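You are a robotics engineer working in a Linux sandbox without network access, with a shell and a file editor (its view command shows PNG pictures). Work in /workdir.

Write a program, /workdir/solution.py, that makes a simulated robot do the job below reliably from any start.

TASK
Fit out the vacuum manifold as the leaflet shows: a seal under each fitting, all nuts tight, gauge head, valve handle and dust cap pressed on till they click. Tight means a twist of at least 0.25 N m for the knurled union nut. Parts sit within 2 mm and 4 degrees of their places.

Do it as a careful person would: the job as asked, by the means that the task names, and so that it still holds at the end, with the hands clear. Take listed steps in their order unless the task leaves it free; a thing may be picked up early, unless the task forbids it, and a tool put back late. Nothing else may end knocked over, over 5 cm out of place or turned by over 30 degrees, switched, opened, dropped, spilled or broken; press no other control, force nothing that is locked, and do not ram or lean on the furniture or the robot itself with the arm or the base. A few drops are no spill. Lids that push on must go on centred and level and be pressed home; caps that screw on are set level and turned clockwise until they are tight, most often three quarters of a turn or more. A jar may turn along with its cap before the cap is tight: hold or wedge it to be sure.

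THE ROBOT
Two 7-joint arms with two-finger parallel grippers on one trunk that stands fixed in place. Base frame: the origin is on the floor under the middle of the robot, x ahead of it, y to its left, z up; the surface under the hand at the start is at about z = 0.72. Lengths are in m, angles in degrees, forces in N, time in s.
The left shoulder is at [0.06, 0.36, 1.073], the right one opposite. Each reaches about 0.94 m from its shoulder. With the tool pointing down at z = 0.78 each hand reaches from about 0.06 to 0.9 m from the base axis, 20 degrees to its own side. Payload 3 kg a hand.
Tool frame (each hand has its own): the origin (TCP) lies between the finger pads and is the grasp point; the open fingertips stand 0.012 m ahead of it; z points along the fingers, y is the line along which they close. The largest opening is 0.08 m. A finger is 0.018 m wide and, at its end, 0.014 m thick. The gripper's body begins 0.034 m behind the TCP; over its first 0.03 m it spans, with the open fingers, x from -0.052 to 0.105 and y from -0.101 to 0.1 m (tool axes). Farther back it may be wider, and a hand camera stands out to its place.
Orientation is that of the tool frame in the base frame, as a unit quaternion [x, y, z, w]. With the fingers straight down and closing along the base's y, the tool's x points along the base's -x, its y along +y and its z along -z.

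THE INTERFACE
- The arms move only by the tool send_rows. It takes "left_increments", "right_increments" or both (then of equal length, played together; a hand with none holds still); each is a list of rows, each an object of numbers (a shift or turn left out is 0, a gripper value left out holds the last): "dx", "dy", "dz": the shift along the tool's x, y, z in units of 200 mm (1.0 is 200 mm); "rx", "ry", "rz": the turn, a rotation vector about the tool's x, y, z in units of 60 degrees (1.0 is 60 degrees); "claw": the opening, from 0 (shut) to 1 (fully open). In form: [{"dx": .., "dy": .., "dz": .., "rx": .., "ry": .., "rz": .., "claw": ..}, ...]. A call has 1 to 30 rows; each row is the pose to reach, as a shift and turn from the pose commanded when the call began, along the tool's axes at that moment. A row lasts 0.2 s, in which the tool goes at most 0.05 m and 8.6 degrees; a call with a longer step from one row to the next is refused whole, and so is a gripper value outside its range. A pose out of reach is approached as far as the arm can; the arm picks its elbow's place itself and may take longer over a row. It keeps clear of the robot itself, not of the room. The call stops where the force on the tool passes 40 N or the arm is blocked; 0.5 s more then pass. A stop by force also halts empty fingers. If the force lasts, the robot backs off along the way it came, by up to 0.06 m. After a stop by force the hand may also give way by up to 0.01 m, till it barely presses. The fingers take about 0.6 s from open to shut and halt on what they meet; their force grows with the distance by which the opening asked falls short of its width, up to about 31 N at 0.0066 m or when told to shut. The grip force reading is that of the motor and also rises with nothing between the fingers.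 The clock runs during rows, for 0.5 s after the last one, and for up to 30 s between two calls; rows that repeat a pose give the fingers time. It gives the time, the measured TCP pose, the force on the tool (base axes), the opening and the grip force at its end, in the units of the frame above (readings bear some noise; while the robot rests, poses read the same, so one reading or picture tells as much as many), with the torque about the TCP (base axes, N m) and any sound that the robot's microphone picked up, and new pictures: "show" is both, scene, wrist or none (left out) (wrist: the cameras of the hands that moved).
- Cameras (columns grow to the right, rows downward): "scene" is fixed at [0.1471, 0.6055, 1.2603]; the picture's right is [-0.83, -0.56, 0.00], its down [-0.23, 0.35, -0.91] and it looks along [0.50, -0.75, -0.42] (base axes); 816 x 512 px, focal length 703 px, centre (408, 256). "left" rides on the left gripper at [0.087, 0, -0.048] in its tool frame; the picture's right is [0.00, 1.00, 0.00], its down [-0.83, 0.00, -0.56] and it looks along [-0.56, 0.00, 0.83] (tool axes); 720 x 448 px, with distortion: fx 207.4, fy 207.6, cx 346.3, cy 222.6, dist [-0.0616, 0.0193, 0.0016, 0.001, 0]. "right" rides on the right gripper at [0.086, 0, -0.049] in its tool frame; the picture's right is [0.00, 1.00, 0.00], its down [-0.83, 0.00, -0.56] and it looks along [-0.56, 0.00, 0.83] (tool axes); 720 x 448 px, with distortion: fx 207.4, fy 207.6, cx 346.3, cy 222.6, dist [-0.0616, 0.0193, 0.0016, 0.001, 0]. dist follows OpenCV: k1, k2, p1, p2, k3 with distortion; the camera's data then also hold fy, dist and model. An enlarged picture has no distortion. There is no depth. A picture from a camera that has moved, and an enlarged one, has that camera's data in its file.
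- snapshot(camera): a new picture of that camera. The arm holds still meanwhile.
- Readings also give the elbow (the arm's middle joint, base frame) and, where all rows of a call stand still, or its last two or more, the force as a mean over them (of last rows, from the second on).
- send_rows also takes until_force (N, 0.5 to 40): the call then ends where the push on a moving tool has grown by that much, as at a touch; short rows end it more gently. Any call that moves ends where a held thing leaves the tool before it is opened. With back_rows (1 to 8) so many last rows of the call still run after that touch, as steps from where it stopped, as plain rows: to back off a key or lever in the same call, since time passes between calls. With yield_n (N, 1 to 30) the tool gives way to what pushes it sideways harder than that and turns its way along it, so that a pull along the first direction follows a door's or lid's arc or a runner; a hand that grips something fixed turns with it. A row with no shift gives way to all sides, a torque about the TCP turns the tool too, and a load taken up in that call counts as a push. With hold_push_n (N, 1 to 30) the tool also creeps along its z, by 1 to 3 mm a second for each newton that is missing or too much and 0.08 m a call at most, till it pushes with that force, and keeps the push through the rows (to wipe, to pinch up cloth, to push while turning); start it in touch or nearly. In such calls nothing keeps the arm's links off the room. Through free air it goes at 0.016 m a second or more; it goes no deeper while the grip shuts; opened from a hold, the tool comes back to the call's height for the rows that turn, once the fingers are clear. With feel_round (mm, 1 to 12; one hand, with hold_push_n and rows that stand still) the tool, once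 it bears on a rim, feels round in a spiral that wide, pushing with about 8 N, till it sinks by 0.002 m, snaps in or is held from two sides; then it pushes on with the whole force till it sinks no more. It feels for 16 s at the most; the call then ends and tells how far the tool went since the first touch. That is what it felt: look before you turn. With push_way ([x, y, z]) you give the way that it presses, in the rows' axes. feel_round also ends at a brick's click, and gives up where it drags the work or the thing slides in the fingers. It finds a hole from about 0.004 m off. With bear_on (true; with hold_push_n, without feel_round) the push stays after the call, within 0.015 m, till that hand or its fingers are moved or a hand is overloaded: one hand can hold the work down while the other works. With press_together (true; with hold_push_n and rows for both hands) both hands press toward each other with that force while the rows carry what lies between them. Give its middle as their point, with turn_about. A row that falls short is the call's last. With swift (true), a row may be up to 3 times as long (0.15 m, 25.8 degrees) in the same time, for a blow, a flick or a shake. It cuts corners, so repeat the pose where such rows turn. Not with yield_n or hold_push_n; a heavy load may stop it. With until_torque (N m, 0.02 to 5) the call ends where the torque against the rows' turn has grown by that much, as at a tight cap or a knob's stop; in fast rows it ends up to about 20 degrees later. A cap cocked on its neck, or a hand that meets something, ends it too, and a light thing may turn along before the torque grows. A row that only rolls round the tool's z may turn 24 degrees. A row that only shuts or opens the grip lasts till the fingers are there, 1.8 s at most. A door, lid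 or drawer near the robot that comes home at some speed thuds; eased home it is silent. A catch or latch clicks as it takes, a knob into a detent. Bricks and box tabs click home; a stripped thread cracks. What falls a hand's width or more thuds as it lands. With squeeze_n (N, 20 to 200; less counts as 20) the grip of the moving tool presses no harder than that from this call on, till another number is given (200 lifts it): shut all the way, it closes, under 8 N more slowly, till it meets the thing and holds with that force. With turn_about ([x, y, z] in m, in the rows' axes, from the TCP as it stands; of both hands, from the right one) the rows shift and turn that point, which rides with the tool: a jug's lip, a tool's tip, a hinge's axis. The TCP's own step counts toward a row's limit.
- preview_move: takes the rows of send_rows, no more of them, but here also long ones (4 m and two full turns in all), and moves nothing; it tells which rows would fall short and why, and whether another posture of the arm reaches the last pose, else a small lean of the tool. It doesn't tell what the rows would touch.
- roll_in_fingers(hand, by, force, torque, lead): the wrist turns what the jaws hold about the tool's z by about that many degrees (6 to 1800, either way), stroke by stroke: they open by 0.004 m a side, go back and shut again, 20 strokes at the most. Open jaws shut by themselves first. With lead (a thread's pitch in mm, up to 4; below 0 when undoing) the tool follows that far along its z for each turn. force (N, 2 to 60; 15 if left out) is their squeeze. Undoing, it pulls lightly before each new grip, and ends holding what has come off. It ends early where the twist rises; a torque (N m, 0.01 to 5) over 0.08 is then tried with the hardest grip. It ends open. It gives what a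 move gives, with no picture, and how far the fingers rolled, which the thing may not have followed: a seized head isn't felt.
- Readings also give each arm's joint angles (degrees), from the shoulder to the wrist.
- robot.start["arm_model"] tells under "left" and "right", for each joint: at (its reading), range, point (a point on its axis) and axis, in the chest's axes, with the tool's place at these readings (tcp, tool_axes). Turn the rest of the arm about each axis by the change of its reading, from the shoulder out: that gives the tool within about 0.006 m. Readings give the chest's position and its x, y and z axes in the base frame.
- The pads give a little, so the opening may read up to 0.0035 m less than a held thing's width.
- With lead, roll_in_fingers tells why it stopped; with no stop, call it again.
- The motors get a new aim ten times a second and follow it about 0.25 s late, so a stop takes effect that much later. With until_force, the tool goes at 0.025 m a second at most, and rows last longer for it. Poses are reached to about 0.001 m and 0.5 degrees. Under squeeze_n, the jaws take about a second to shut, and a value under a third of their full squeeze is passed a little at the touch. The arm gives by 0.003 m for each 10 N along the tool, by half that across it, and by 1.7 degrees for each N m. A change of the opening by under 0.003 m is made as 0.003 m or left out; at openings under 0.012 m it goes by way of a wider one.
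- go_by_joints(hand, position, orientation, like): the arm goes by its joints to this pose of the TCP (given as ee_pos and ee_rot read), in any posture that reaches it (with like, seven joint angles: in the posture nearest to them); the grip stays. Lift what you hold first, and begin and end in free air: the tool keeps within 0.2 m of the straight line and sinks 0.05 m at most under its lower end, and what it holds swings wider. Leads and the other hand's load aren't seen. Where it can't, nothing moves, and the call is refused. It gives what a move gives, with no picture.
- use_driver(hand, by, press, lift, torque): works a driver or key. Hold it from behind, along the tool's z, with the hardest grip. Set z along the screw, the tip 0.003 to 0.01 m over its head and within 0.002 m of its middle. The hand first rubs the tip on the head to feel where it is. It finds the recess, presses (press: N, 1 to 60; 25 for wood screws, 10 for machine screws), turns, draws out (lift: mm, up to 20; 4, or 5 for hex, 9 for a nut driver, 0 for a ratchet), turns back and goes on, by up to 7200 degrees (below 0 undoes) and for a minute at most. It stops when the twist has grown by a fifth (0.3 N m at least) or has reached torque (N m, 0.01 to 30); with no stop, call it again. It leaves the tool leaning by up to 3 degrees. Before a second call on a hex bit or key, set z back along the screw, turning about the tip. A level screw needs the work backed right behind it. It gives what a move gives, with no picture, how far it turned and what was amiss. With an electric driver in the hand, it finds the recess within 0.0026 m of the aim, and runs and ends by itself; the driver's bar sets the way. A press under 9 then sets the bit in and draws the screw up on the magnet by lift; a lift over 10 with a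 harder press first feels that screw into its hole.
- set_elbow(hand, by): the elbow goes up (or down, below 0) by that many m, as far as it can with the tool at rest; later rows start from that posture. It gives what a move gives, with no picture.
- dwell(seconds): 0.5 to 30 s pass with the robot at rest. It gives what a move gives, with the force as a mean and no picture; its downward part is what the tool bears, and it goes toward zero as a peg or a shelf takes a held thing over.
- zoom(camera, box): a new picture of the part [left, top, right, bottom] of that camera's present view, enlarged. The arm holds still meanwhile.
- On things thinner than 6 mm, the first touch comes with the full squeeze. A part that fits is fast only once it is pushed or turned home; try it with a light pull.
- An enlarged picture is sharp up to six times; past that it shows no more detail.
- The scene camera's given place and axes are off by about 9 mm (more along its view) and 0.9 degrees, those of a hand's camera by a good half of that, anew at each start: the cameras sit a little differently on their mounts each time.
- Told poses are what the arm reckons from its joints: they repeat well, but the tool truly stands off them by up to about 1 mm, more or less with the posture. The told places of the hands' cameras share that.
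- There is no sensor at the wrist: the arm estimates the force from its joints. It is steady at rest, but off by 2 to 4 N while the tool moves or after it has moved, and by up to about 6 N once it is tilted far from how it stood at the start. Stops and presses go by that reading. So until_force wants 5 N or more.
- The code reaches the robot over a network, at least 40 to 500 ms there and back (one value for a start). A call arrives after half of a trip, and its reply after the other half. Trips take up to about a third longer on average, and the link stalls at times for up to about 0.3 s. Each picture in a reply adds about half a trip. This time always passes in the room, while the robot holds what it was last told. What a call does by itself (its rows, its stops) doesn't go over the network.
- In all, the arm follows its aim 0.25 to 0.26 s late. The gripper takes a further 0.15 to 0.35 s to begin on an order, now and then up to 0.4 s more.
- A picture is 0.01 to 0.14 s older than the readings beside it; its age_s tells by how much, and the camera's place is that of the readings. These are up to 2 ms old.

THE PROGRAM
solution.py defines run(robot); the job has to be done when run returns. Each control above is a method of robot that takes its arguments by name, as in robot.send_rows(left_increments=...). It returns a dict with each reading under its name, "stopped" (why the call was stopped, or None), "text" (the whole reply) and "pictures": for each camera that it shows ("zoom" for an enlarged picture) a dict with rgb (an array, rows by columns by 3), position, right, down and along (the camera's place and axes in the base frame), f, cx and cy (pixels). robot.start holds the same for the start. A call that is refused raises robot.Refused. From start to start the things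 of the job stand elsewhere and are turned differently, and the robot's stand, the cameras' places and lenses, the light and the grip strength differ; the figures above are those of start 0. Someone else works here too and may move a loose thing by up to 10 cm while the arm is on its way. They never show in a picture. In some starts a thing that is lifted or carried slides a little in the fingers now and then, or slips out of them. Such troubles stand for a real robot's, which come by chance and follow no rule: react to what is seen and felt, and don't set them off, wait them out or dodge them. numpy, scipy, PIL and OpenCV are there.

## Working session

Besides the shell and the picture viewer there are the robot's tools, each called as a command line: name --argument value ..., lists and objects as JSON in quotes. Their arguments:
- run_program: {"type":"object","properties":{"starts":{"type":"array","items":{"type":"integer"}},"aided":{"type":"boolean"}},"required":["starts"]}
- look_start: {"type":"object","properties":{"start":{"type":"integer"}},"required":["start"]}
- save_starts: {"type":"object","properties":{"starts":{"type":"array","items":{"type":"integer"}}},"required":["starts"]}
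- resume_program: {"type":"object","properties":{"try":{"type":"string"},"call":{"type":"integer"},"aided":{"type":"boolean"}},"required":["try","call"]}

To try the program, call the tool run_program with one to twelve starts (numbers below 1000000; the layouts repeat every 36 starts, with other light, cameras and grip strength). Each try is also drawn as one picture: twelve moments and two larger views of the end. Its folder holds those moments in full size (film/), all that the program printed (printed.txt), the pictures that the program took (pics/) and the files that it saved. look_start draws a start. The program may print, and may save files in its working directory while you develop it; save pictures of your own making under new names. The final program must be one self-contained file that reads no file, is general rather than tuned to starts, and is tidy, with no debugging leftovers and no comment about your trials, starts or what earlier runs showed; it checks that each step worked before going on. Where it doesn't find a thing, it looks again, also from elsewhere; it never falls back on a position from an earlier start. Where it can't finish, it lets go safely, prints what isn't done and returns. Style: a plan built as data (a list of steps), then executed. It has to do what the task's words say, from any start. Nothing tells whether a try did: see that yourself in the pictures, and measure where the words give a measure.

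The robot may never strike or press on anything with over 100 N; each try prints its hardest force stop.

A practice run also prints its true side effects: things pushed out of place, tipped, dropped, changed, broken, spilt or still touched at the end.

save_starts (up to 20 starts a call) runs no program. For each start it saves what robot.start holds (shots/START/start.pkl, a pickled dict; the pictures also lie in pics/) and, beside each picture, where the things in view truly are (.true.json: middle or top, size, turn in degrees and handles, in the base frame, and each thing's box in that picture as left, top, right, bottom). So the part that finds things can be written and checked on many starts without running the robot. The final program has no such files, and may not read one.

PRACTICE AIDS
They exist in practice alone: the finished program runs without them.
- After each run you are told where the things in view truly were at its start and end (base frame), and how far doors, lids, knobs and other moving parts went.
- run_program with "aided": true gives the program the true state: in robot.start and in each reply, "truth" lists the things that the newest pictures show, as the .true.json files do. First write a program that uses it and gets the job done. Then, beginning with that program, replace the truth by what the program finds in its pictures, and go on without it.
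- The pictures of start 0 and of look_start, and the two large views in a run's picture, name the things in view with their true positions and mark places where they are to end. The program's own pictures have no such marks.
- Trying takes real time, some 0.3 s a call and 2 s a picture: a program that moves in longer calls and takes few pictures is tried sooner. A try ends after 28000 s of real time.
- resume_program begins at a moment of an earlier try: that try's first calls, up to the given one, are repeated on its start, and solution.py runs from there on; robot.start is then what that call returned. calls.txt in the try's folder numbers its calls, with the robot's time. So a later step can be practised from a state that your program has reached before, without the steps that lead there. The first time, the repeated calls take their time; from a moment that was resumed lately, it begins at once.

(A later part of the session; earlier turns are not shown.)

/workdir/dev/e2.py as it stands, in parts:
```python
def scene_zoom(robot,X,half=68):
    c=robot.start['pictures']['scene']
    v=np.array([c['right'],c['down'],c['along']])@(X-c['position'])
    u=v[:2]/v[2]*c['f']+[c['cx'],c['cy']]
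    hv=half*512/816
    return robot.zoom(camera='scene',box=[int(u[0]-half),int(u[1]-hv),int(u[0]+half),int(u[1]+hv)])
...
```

```bash
cd /workdir; d=$(ls -d runs/* | tail -1); grep -v '^zoom' $d/printed.txt | cut -c1-230
```

```text
===== nut
down t 6.8 p [0.6313 0.084  0.736 ] err [0.3 0.  0. ] aerr [0. 0. 0.] f [-2.1  1.6 -0.4] tq [ 0.07 -0.09 -0.14] w 0.0601 q [ 20.6  45.8   5.1 104.4  -7.3  30.1  30.4] stop None
grip t 8.4 p [0.6311 0.0842 0.7356] err [ 0.1  0.2 -0.4] aerr [0. 0. 0.] f [-1.6  1.2 -0.3] tq [ 0.1  -0.05 -0.09] w 0.0452 q [ 20.6  45.9   5.1 104.4  -7.3  30.   30.4] stop None
30.7
up t 10.1 p [0.6309 0.0841 0.8796] err [-0.1  0.1 -0.4] aerr [ 0.      0.1146 -0.1146] f [-0.5  2.2 -2.7] tq [-0.38  0.01 -0.03] w 0.0452 q [ 19.2  28.8   7.  108.3  -4.9  43.3  28.9] stop None
side t 12.9 p [0.4493 0.1529 1.0086] err [-0.38  0.22  0.12] aerr [0.1705 0.0795 0.1733] f [-0.5  2.1  0.7] tq [-0.12  0.05  0.03] w 0.0452 q [ 17.   -0.5  15.2 126.4 -10.   77.3 -19.8] stop None
under t 15.2 p [0.4495 0.1528 1.0083] err [-0.18  0.12 -0.18] aerr [ 0.0369 -0.2571 -0.0433] f [1.5 3.  1.5] tq [-0.22  0.03  0.25] w 0.0452 q [ 25.   29.   15.3  96.6 -23.4 123.9 -12.4] stop None
put t 21.2 p [0.6308 0.0835 0.7362] err [-0.2 -0.5 -0.3] aerr [ 0.1146  0.     -0.1146] f [-0.6  1.6 -0.3] tq [-0.27  0.06  0.14] w 0.0452 q [ 20.4  45.8   5.4 104.5  -7.9  30.1  30.9] stop None
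===== seal
down t 29.5 p [0.7512 0.1086 0.7388] err [0. 0. 0.] aerr [0. 0. 0.] f [-3.1  3.1  6.2] tq [-0.61 -0.49  0.06] w 0.0601 q [22.9 60.4 -4.  74.7  5.3 44.4 76.9] stop None
grip t 31.5 p [0.7511 0.1083 0.7387] err [-0.1 -0.3 -0.1] aerr [-0.0432 -0.1561  0.157 ] f [-0.9  0.9  5.2] tq [-0.32 -0.32  0.05] w 0.0277 q [23.  60.4 -4.1 74.8  5.4 44.2 77.1] stop None
31.2
up t 33.2 p [0.7498 0.1081 0.8756] err [0. 0. 0.] aerr [0. 0. 0.] f [-0.7  1.2 -1.5] tq [-0.14  0.04 -0.13] w 0.0277 q [24.  46.  -5.3 78.8  4.6 55.6 77.7] stop None
side t 37.3 p [0.4488 0.1537 1.0071] err [-0.88  1.02 -1.38] aerr [-0.1609 -0.251   0.0499] f [-1.4  2.4  0.4] tq [-0.07  0.06  0.08] w 0.0277 q [ 20.   -0.8  12.  127.  -10.   76.6 -19.9] stop None
under t 39.6 p [0.4496 0.1531 1.0081] err [-0.08  0.42 -0.38] aerr [ 0.0638 -0.3457  0.0838] f [0.9 2.9 2.5] tq [-0.27 -0.25  0.23] w 0.0277 q [ 27.4  28.8  12.5  96.7 -22.8 123.5 -13.2] stop None
put t 46.8 p [0.7519 0.1081 0.7385] err [0. 0. 0.] aerr [0. 0. 0.] f [-1.5  0.8  3.9] tq [-0.15 -0.34 -0.09] w 0.0277 q [25.3 60.7 -7.1 74.6  9.3 44.3 75.1] stop None
===== sensor
down t 55.5 p [0.6708 0.0105 0.7509] err [0. 0. 0.] aerr [0. 0. 0.] f [-1.3  1.5 -1.3] tq [-0.15  0.06 -0.03] w 0.0597 q [27.7 53.8  2.5 84.9 -3.5 42.3 31.9] stop None
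grip t 56.8 p [0.6709 0.0106 0.7511] err [0.1 0.1 0.2] aerr [0. 0. 0.] f [-1.2  1.6 -0.9] tq [-0.14  0.08 -0.04] w 0.0182 q [27.7 53.8  2.5 85.  -3.5 42.2 31.8] stop None
30.8
up t 58.5 p [0.6726 0.0106 0.8804] err [0.6 0.6 0.4] aerr [0.1146 0.1146 0.0001] f [ 0.5  2.8 -1.4] tq [-0.2  0.3  0. ] w 0.0182 q [27.3 40.4  3.1 87.7 -2.9 53.  31.4] stop None
side t 61.3 p [0.45   0.1526 1.0092] err [ 0.32 -0.08  0.72] aerr [-0.0796  0.0863  0.2052] f [-0.4  2.1  0.1] tq [-0.3   0.15 -0.01] w 0.0182 q [ 21.7  -0.5  10.4 126.4  -9.9  77.2 -19.9] stop None
under t 63.6 p [0.4503 0.1521 1.0097] err [ 0.62 -0.58  1.22] aerr [0.1197 0.0184 0.3308] f [0.2 2.7 2.5] tq [-0.4  -0.14  0.42] w 0.0182 q [ 28.7  28.9  10.9  96.2 -22.4 123.8 -14. ] stop None
put t 71.7 p [0.6721 0.0098 0.7558] err [ 0.1 -0.2  0.3] aerr [0. 0. 0.] f [-0.4  0.8 -0.6] tq [-0.11  0.09  0.1 ] w 0.0 q [26.9 53.1  3.4 85.6 -3.9 41.5 32. ] stop None
===== handle
down t 79.6 p [ 0.5957 -0.0135  0.7349] err [-0.3  0.5 -0.1] aerr [ 0.0685 -0.1469  0.1219] f [-0.5  2.1  0. ] tq [-0.08  0.02 -0.04] w 0.0604 q [ 25.9  48.7   9.2  99.4 -13.   32.8   3.1] stop None
grip t 81.4 p [ 0.5957 -0.0135  0.7349] err [-0.3  0.5 -0.1] aerr [ 0.0685 -0.1469  0.1219] f [-0.6  2.1 -0.3] tq [-0.09  0.01 -0.04] w 0.0333 q [ 25.9  48.7   9.2  99.4 -13.   32.8   3.1] stop None
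31.2
up t 83.2 p [ 0.5952 -0.0133  0.8802] err [-0.8  0.7  0.2] aerr [-0.0392 -0.1077  0.2297] f [-0.7  1.6 -1.8] tq [-0.1  -0.14  0.12] w 0.0333 q [ 23.4  31.9  12.6 103.6  -9.5  45.3   1. ] stop None
side t 85.6 p [0.4495 0.1534 1.0082] err [-0.18  0.72 -0.28] aerr [ 0.0549 -0.0846 -0.0013] f [-0.7  2.7  1. ] tq [-0.14 -0.13  0.13] w 0.0333 q [ 17.9  -0.6  14.2 126.5 -10.1  77.1 -19.9] stop None
under t 87.9 p [0.4496 0.152  1.0084] err [-0.08 -0.68 -0.08] aerr [-0.0191 -0.3015  0.1417] f [2.2 2.7 2.4] tq [-0.48 -0.03  0.49] w 0.0333 q [ 25.8  29.1  14.4  96.4 -23.1 123.9 -12.6] stop None
put t 93.4 p [ 0.5964 -0.014   0.7358] err [0.4 0.  0.3] aerr [ 0.1762 -0.1861  0.1219] f [-0.8  0.9  0.5] tq [-0.07 -0.01  0.01] w 0.0333 q [ 23.7  49.   11.6  99.1 -16.3  33.6   5.1] stop None
===== cap
down t 100.9 p [ 0.4622 -0.085   0.7379] err [ 0.2  0.  -0.1] aerr [ 0.     -0.1146 -0.2292] f [-1.3  0.9  0.3] tq [-0.05 -0.06  0.02] w 0.0601 q [ 40.   41.8   7.2 112.7 -11.3  26.1  55.3] stop None
grip t 102.4 p [ 0.4623 -0.0848  0.738 ] err [0.3 0.2 0. ] aerr [ 0.     -0.1146 -0.2292] f [-1.4  1.1  0.4] tq [-0.06 -0.07  0.02] w 0.0195 q [ 40.   41.8   7.2 112.7 -11.3  26.1  55.3] stop None
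31.0
up t 104.2 p [ 0.462  -0.0841  0.8794] err [ 0.   0.9 -0.6] aerr [ 0.1146 -0.1146 -0.2292] f [ 0.   2.  -1.8] tq [-0.1  -0.03 -0.1 ] w 0.0195 q [ 37.3  24.1  10.8 116.6  -7.   39.9  52.4] stop None
side t 106.8 p [0.4498 0.1534 1.0088] err [0.12 0.72 0.32] aerr [-0.0655 -0.0202 -0.0783] f [0.  1.6 0.5] tq [-0.17 -0.02 -0.09] w 0.0195 q [ 20.7  -0.7  11.4 126.6 -10.   77.  -20. ] stop None
under t 109.1 p [0.4499 0.152  1.009 ] err [ 0.22 -0.68  0.52] aerr [-0.0577 -0.1743  0.2304] f [1.3 4.7 4.6] tq [-0.54 -0.12  0.54] w 0.0195 q [ 27.9  28.8  11.8  96.4 -22.5 123.6 -13.6] stop None
put t 115.0 p [ 0.4623 -0.085   0.7385] err [0.3 0.  0. ] aerr [ 0.     -0.2292  0.1146] f [0.6 1.  0. ] tq [-0.05 -0.01 -0.16] w 0.0195 q [ 41.3  41.6   6.  112.8  -9.5  25.9  54.5] stop None
===== stub
down t 122.4 p [ 0.6565 -0.1448  0.7517] err [-0.5  0.2 -0.3] aerr [ 0.     -0.2292  0.1146] f [-1.2  2.5  0.9] tq [-0.22 -0.08 -0.01] w 0.0594 q [37.3 71.2  5.5 51.7 -6.4 57.2 42.7] stop None
grip t 123.9 p [ 0.6566 -0.1447  0.7517] err [-0.4  0.3 -0.3] aerr [ 0.     -0.2292  0.1146] f [-1.1  2.5  0.8] tq [-0.23 -0.07  0.  ] w 0.0182 q [37.3 71.2  5.5 51.7 -6.4 57.2 42.7] stop None
31.0
up t 125.7 p [ 0.6571 -0.1445  0.8797] err [ 0.1  0.5 -0.3] aerr [ 0.1146 -0.1146  0.1146] f [-1.5  1.9 -1.2] tq [-0.2  -0.11 -0.05] w 0.0182 q [36.8 57.5  6.  57.6 -5.7 65.1 42.6] stop None
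side t 128.5 p [0.4493 0.1528 1.0086] err [-0.38  0.12  0.12] aerr [0.009  0.0669 0.032 ] f [1.1 1.8 0.4] tq [-0.14  0.08  0.25] w 0.0182 q [ 20.   -0.5  12.1 126.4 -10.   77.3 -20. ] stop None
under t 130.8 p [0.4499 0.1526 1.0091] err [ 0.22 -0.08  0.62] aerr [-0.0769 -0.2705  0.0588] f [1.1 4.6 2.9] tq [-0.62 -0.13  0.39] w 0.0182 q [ 27.3  28.8  12.5  96.5 -22.8 123.6 -13.4] stop None
put t 137.0 p [ 0.6573 -0.1449  0.7531] err [0.3 0.1 0.6] aerr [0. 0. 0.] f [-0.4  2.9 -0.5] tq [-0.07 -0.07  0.15] w 0.0182 q [37.5 71.4  5.2 51.1 -5.8 57.7 42.2] stop None
===== head
down t 144.3 p [ 0.548  -0.2381  0.756 ] err [ 0.  -0.1  0. ] aerr [0.1146 0.1146 0.    ] f [ 0.5  1.5 -0.3] tq [-0.18  0.19  0.06] w 0.0601 q [47.5 67.5  5.7 58.  -6.4 54.8 53.3] stop None
grip t 145.8 p [ 0.5479 -0.238   0.7558] err [-0.1  0.  -0.2] aerr [0.     0.1146 0.    ] f [ 0.5  1.6 -0.2] tq [-0.17  0.2   0.07] w 0.0373 q [47.4 67.5  5.7 58.  -6.4 54.8 53.3] stop None
30.8
up t 147.7 p [ 0.5483 -0.2379  0.8804] err [0.3 0.1 0.4] aerr [0. 0. 0.] f [-1.3  1.4 -2.5] tq [-0.08 -0.11 -0.02] w 0.0373 q [46.9 54.6  6.2 62.7 -5.7 63.  53.1] stop None
side t 150.8 p [0.4495 0.1528 1.0088] err [-0.18  0.12  0.32] aerr [ 0.0433 -0.1063  0.0514] f [-0.9  2.8 -0.3] tq [-0.17 -0.14  0.27] w 0.0373 q [ 20.2  -0.7  11.9 126.6 -10.   77.1 -19.9] stop None
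under t 153.1 p [0.4501 0.1523 1.0089] err [ 0.42 -0.38  0.42] aerr [ 0.195  -0.1606 -0.1145] f [0.3 3.2 1.7] tq [-0.35 -0.2   0.27] w 0.0373 q [ 27.6  29.   12.4  96.3 -22.9 123.8 -13.5] stop None
put t 159.0 p [ 0.5476 -0.2379  0.7567] err [-0.4  0.1  0.2] aerr [ 0.1146 -0.1146  0.    ] f [-1.9  1.8 -2.3] tq [-0.1  -0.06 -0.08] w 0.0373 q [47.4 67.2  5.7 58.5 -6.7 54.6 53.5] stop None
===== barb
down t 169.1 p [0.8063 0.0661 0.7791] err [0. 0. 0.] aerr [0. 0. 0.] f [0.3 1.6 0.5] tq [-0.22 -0.04  0.13] w 0.0604 q [20.8 80.7  2.4 29.7 -2.7 69.5 22.1] stop None
grip t 170.7 p [0.8064 0.0659 0.7793] err [ 0.1 -0.2  0.2] aerr [-0.     -0.1146 -0.0001] f [0.3 2.5 0.4] tq [-0.29 -0.05  0.09] w 0.0129 q [20.8 80.7  2.4 29.7 -2.7 69.5 22.1] stop None
31.1
up t 172.2 p [0.8079 0.065  0.8797] err [-0.1  0.  -0.3] aerr [0. 0. 0.] f [-0.7  1.5 -2.3] tq [-0.11 -0.1  -0.01] w 0.0129 q [20.6 68.1  2.6 38.1 -2.6 73.7 22.3] stop None
side t 175.3 p [0.4492 0.1535 1.0085] err [-0.48  0.82  0.02] aerr [-0.2285 -0.0879 -0.0154] f [ 0.   1.7 -0.1] tq [ 0.14 -0.05  0.12] w 0.0129 q [ 23.   -0.8   9.  126.8  -9.9  76.9 -20.1] stop None
under t 177.6 p [0.4496 0.153  1.0081] err [-0.08  0.32 -0.38] aerr [-0.0577 -0.1743  0.2304] f [1.  3.7 3.4] tq [-0.42 -0.03  0.48] w 0.0129 q [ 29.7  28.5   9.7  96.7 -22.  123.1 -14.2] stop None
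put t 183.9 p [0.808  0.0648 0.779 ] err [0. 0. 0.] aerr [0. 0. 0.] f [-6.7  4.1 18. ] tq [ 0.01 -0.14  0.08] w 0.0129 q [21.  82.2  1.9 27.1 -2.  69.9 21.9] stop None
```

View /workdir/runs/005_start0/film.png

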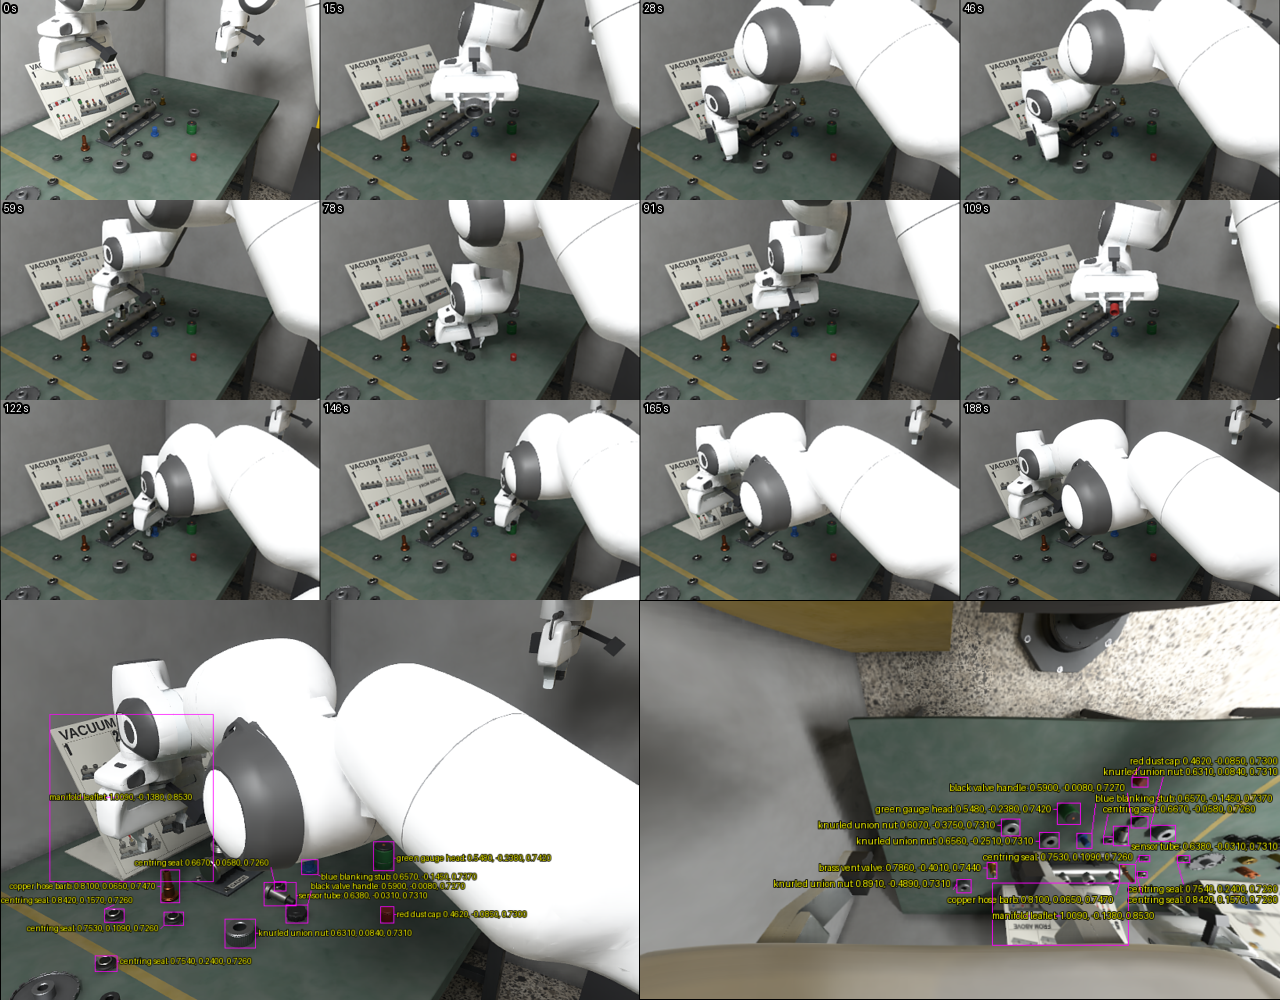

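```bash
cd /workdir; ls runs/005_start0/pics | grep png | tr '\n' ' '; cat > sheet.py <<'E'
import cv2, numpy as np, sys
def sheet(fs,out,cols=3,w=640,label=True):
    ims=[]
    for f in fs:
        im=cv2.imread(f) if isinstance(f,str) else f
        h=int(w*450/720)
        im=cv2.resize(im,(w,h),interpolation=cv2.INTER_AREA)
        if label and isinstance(f,str): cv2.putText(im,f.split('/')[-1][:-4],(5,20),0,0.6,(0,255,255),2)
        ims.append(im)
    while len(ims)%cols: ims.append(np.zeros_like(ims[0]))
    cv2.imwrite(out,np.vstack([np.hstack(ims[i:i+cols]) for i in range(0,len(ims),cols)]))
if __name__=='__main__':
    sheet(sys.argv[4:],sys.argv[1],int(sys.argv[2]),int(sys.argv[3]))
E
python3 sheet.py v/a.png 4 500 $(ls runs/005_start0/pics/*zoom.png | head -16); python3 sheet.py v/b.png 4 500 $(ls runs/005_start0/pics/*zoom.png | tail -16)
```

```text
000_left.png 000_right.png 000_scene.png 004_zoom.png 010_zoom.png 012_zoom.png 015_zoom.png 025_zoom.png 030_zoom.png 032_zoom.png 035_zoom.png 045_zoom.png 050_zoom.png 052_zoom.png 055_zoom.png 065_zoom.png 070_zoom.png 072_zoom.png 074_zoom.png 084_zoom.png 089_zoom.png 091_zoom.png 094_zoom.png 103_zoom.png 108_zoom.png 110_zoom.png 113_zoom.png 122_zoom.png 127_zoom.png 129_zoom.png 131_zoom.png 141_zoom.png 145_zoom.png 148_zoom.png 150_zoom.png 
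```

View /workdir/v/a.png

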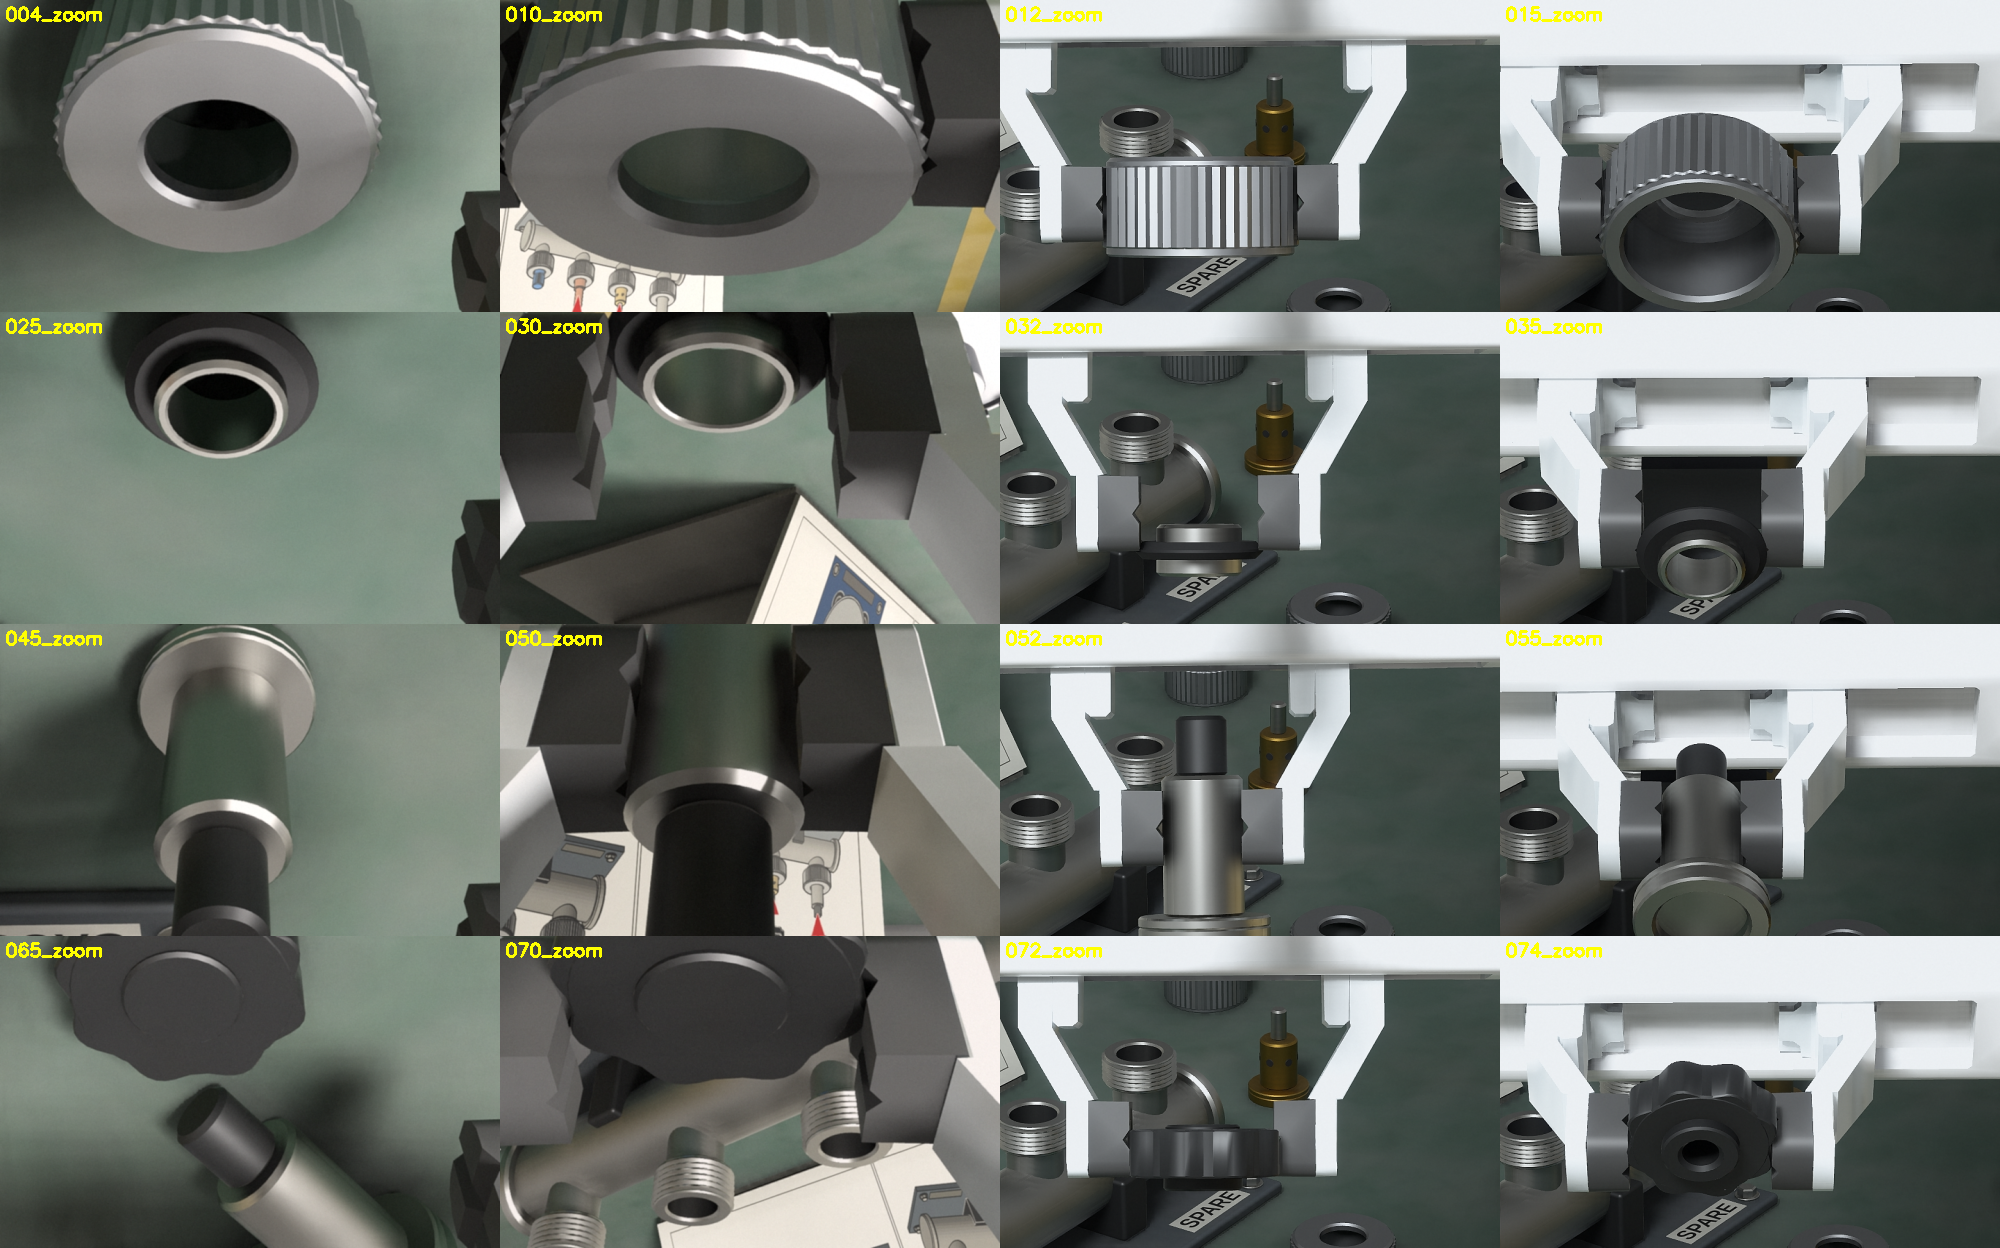

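View /workdir/v/b.png

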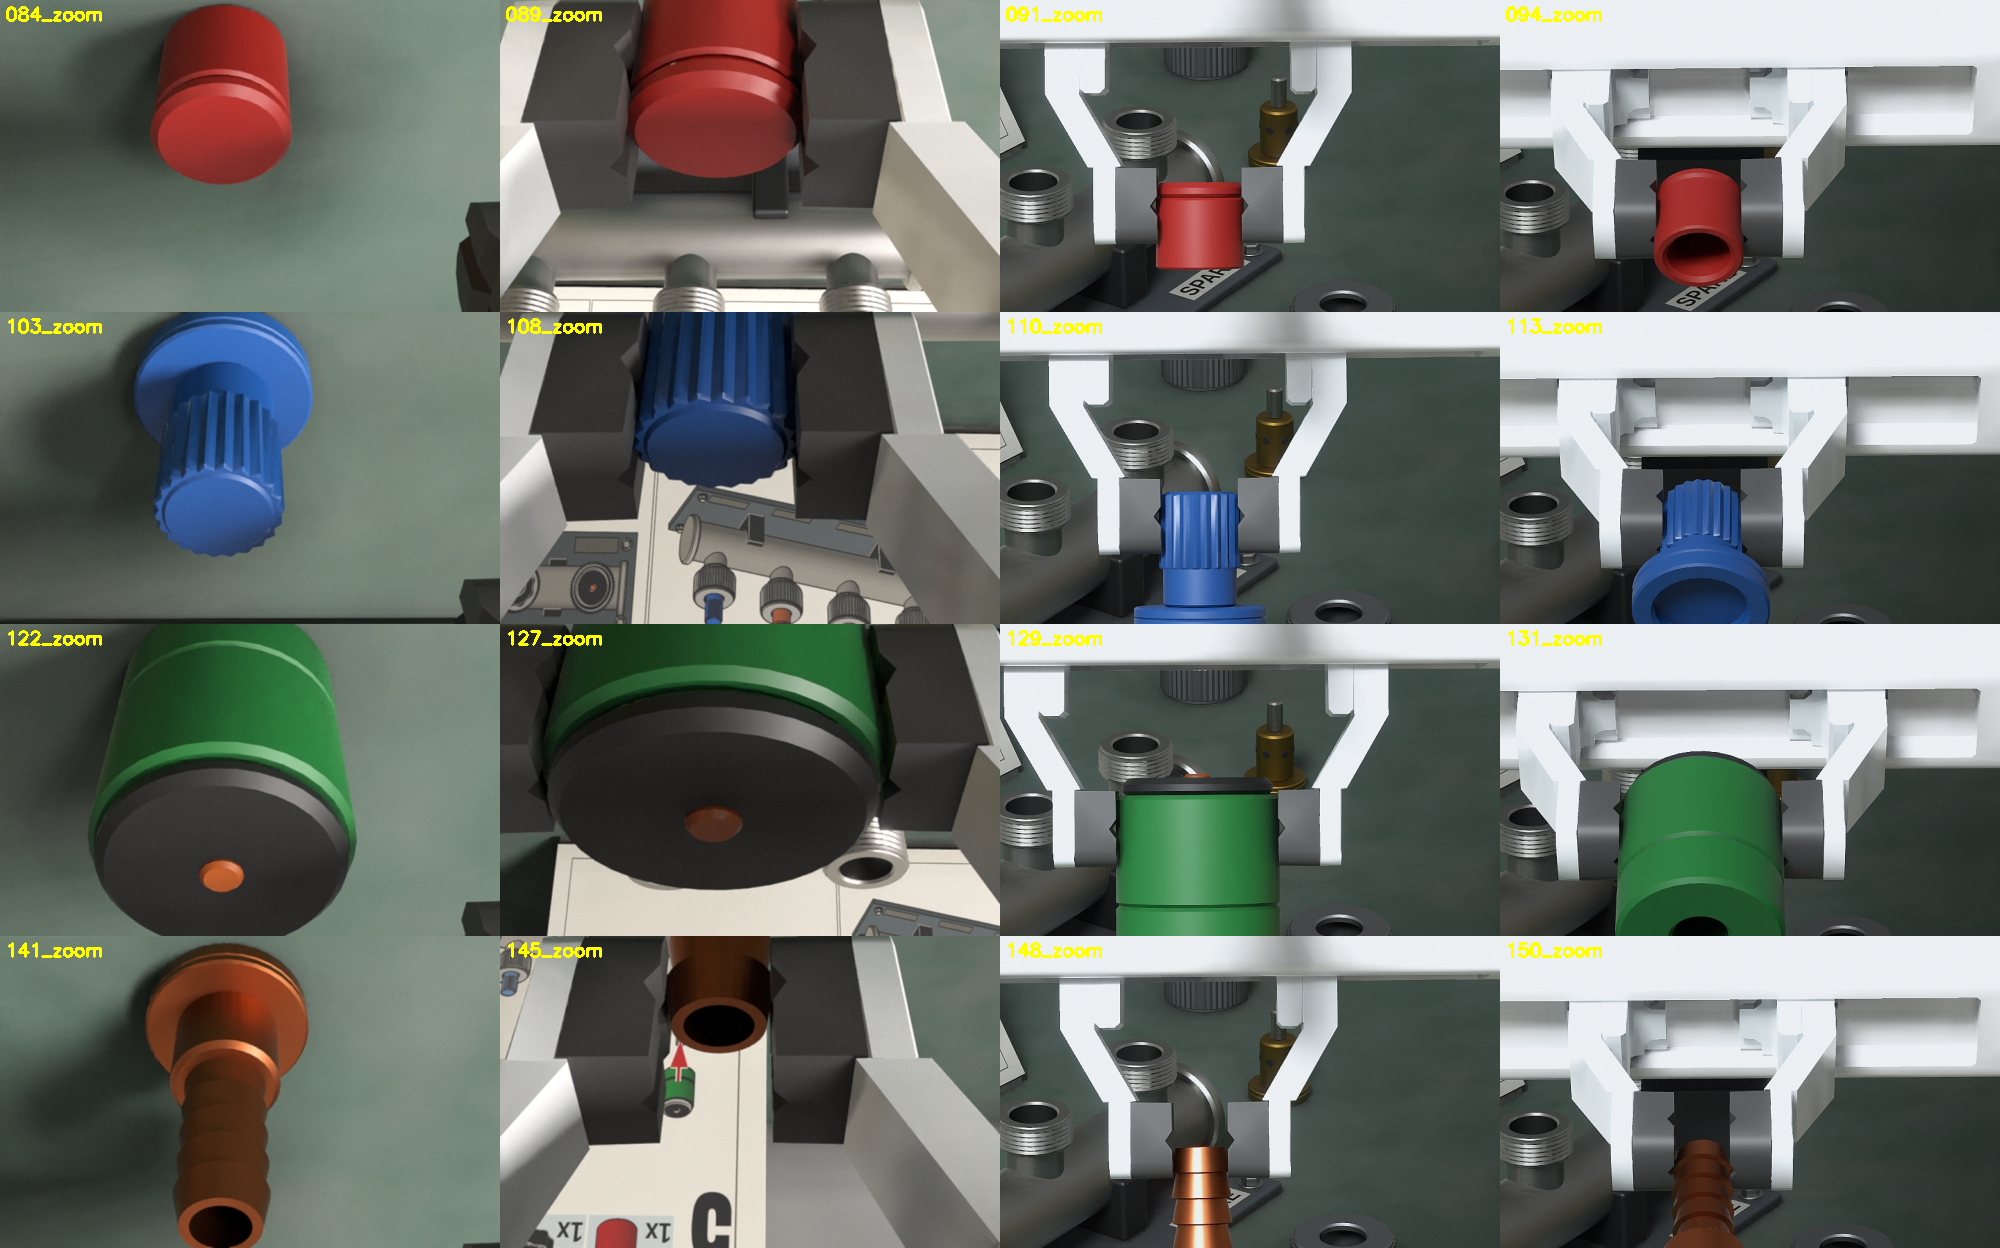

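```bash
cd /workdir; cat > grid.py <<'E'
import cv2, json, numpy as np, sys
P=np.array([0.4496,0.1528,1.0086])
out=[]
for n in sys.argv[2:]:
    f=f'runs/005_start0/pics/{n}_zoom'
    im=cv2.imread(f+'.png'); c=json.load(open(f+'.json'))
    v=np.array([c['right'],c['down'],c['along']])@(P-c['position'])
    s=c['f']/v[2]/1000; u=v[:2]/v[2]*c['f']+[c['cx'],c['cy']]
    print(n,im.shape,c['f'],s,u)
    k=14/s
    im=(255*(im/255.)**0.7).astype(np.uint8)
    x0=322; y0=330
    M=np.array([[k,0,490-k*x0],[0,k,560-k*y0]])
    im=cv2.warpAffine(im,M,(980,980),flags=cv2.INTER_CUBIC)
    for i in range(0,980,70):
        for j in range(0,980,70): cv2.circle(im,(i,j),2,(0,255,255),-1)
        cv2.putText(im,str(i//14),(i,12),0,0.5,(255,0,255),1); cv2.putText(im,str(i//14),(0,i),0,0.5,(255,0,255),1)
    out.append(im)
cv2.imwrite(sys.argv[1],np.hstack(out))
E
python3 grid.py v/a.png 012 032; python3 grid.py v/b.png 052 072;  python3 grid.py v/c.png 091 110
```

```text
012 (512, 816, 3) 4187.4 6.980839102061436 [408.15092574 201.9308178 ]
032 (512, 816, 3) 4187.4 6.980839102061436 [408.15092574 190.0308178 ]
052 (512, 816, 3) 4187.4 6.980839102061436 [414.15092574 207.9308178 ]
072 (512, 816, 3) 4220.1 7.035353463870057 [414.15210434 198.52715389]
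091 (512, 816, 3) 4220.1 7.035353463870057 [414.15210434 204.52715389]
110 (512, 816, 3) 4187.4 6.980839102061436 [408.15092574 201.9308178 ]
```

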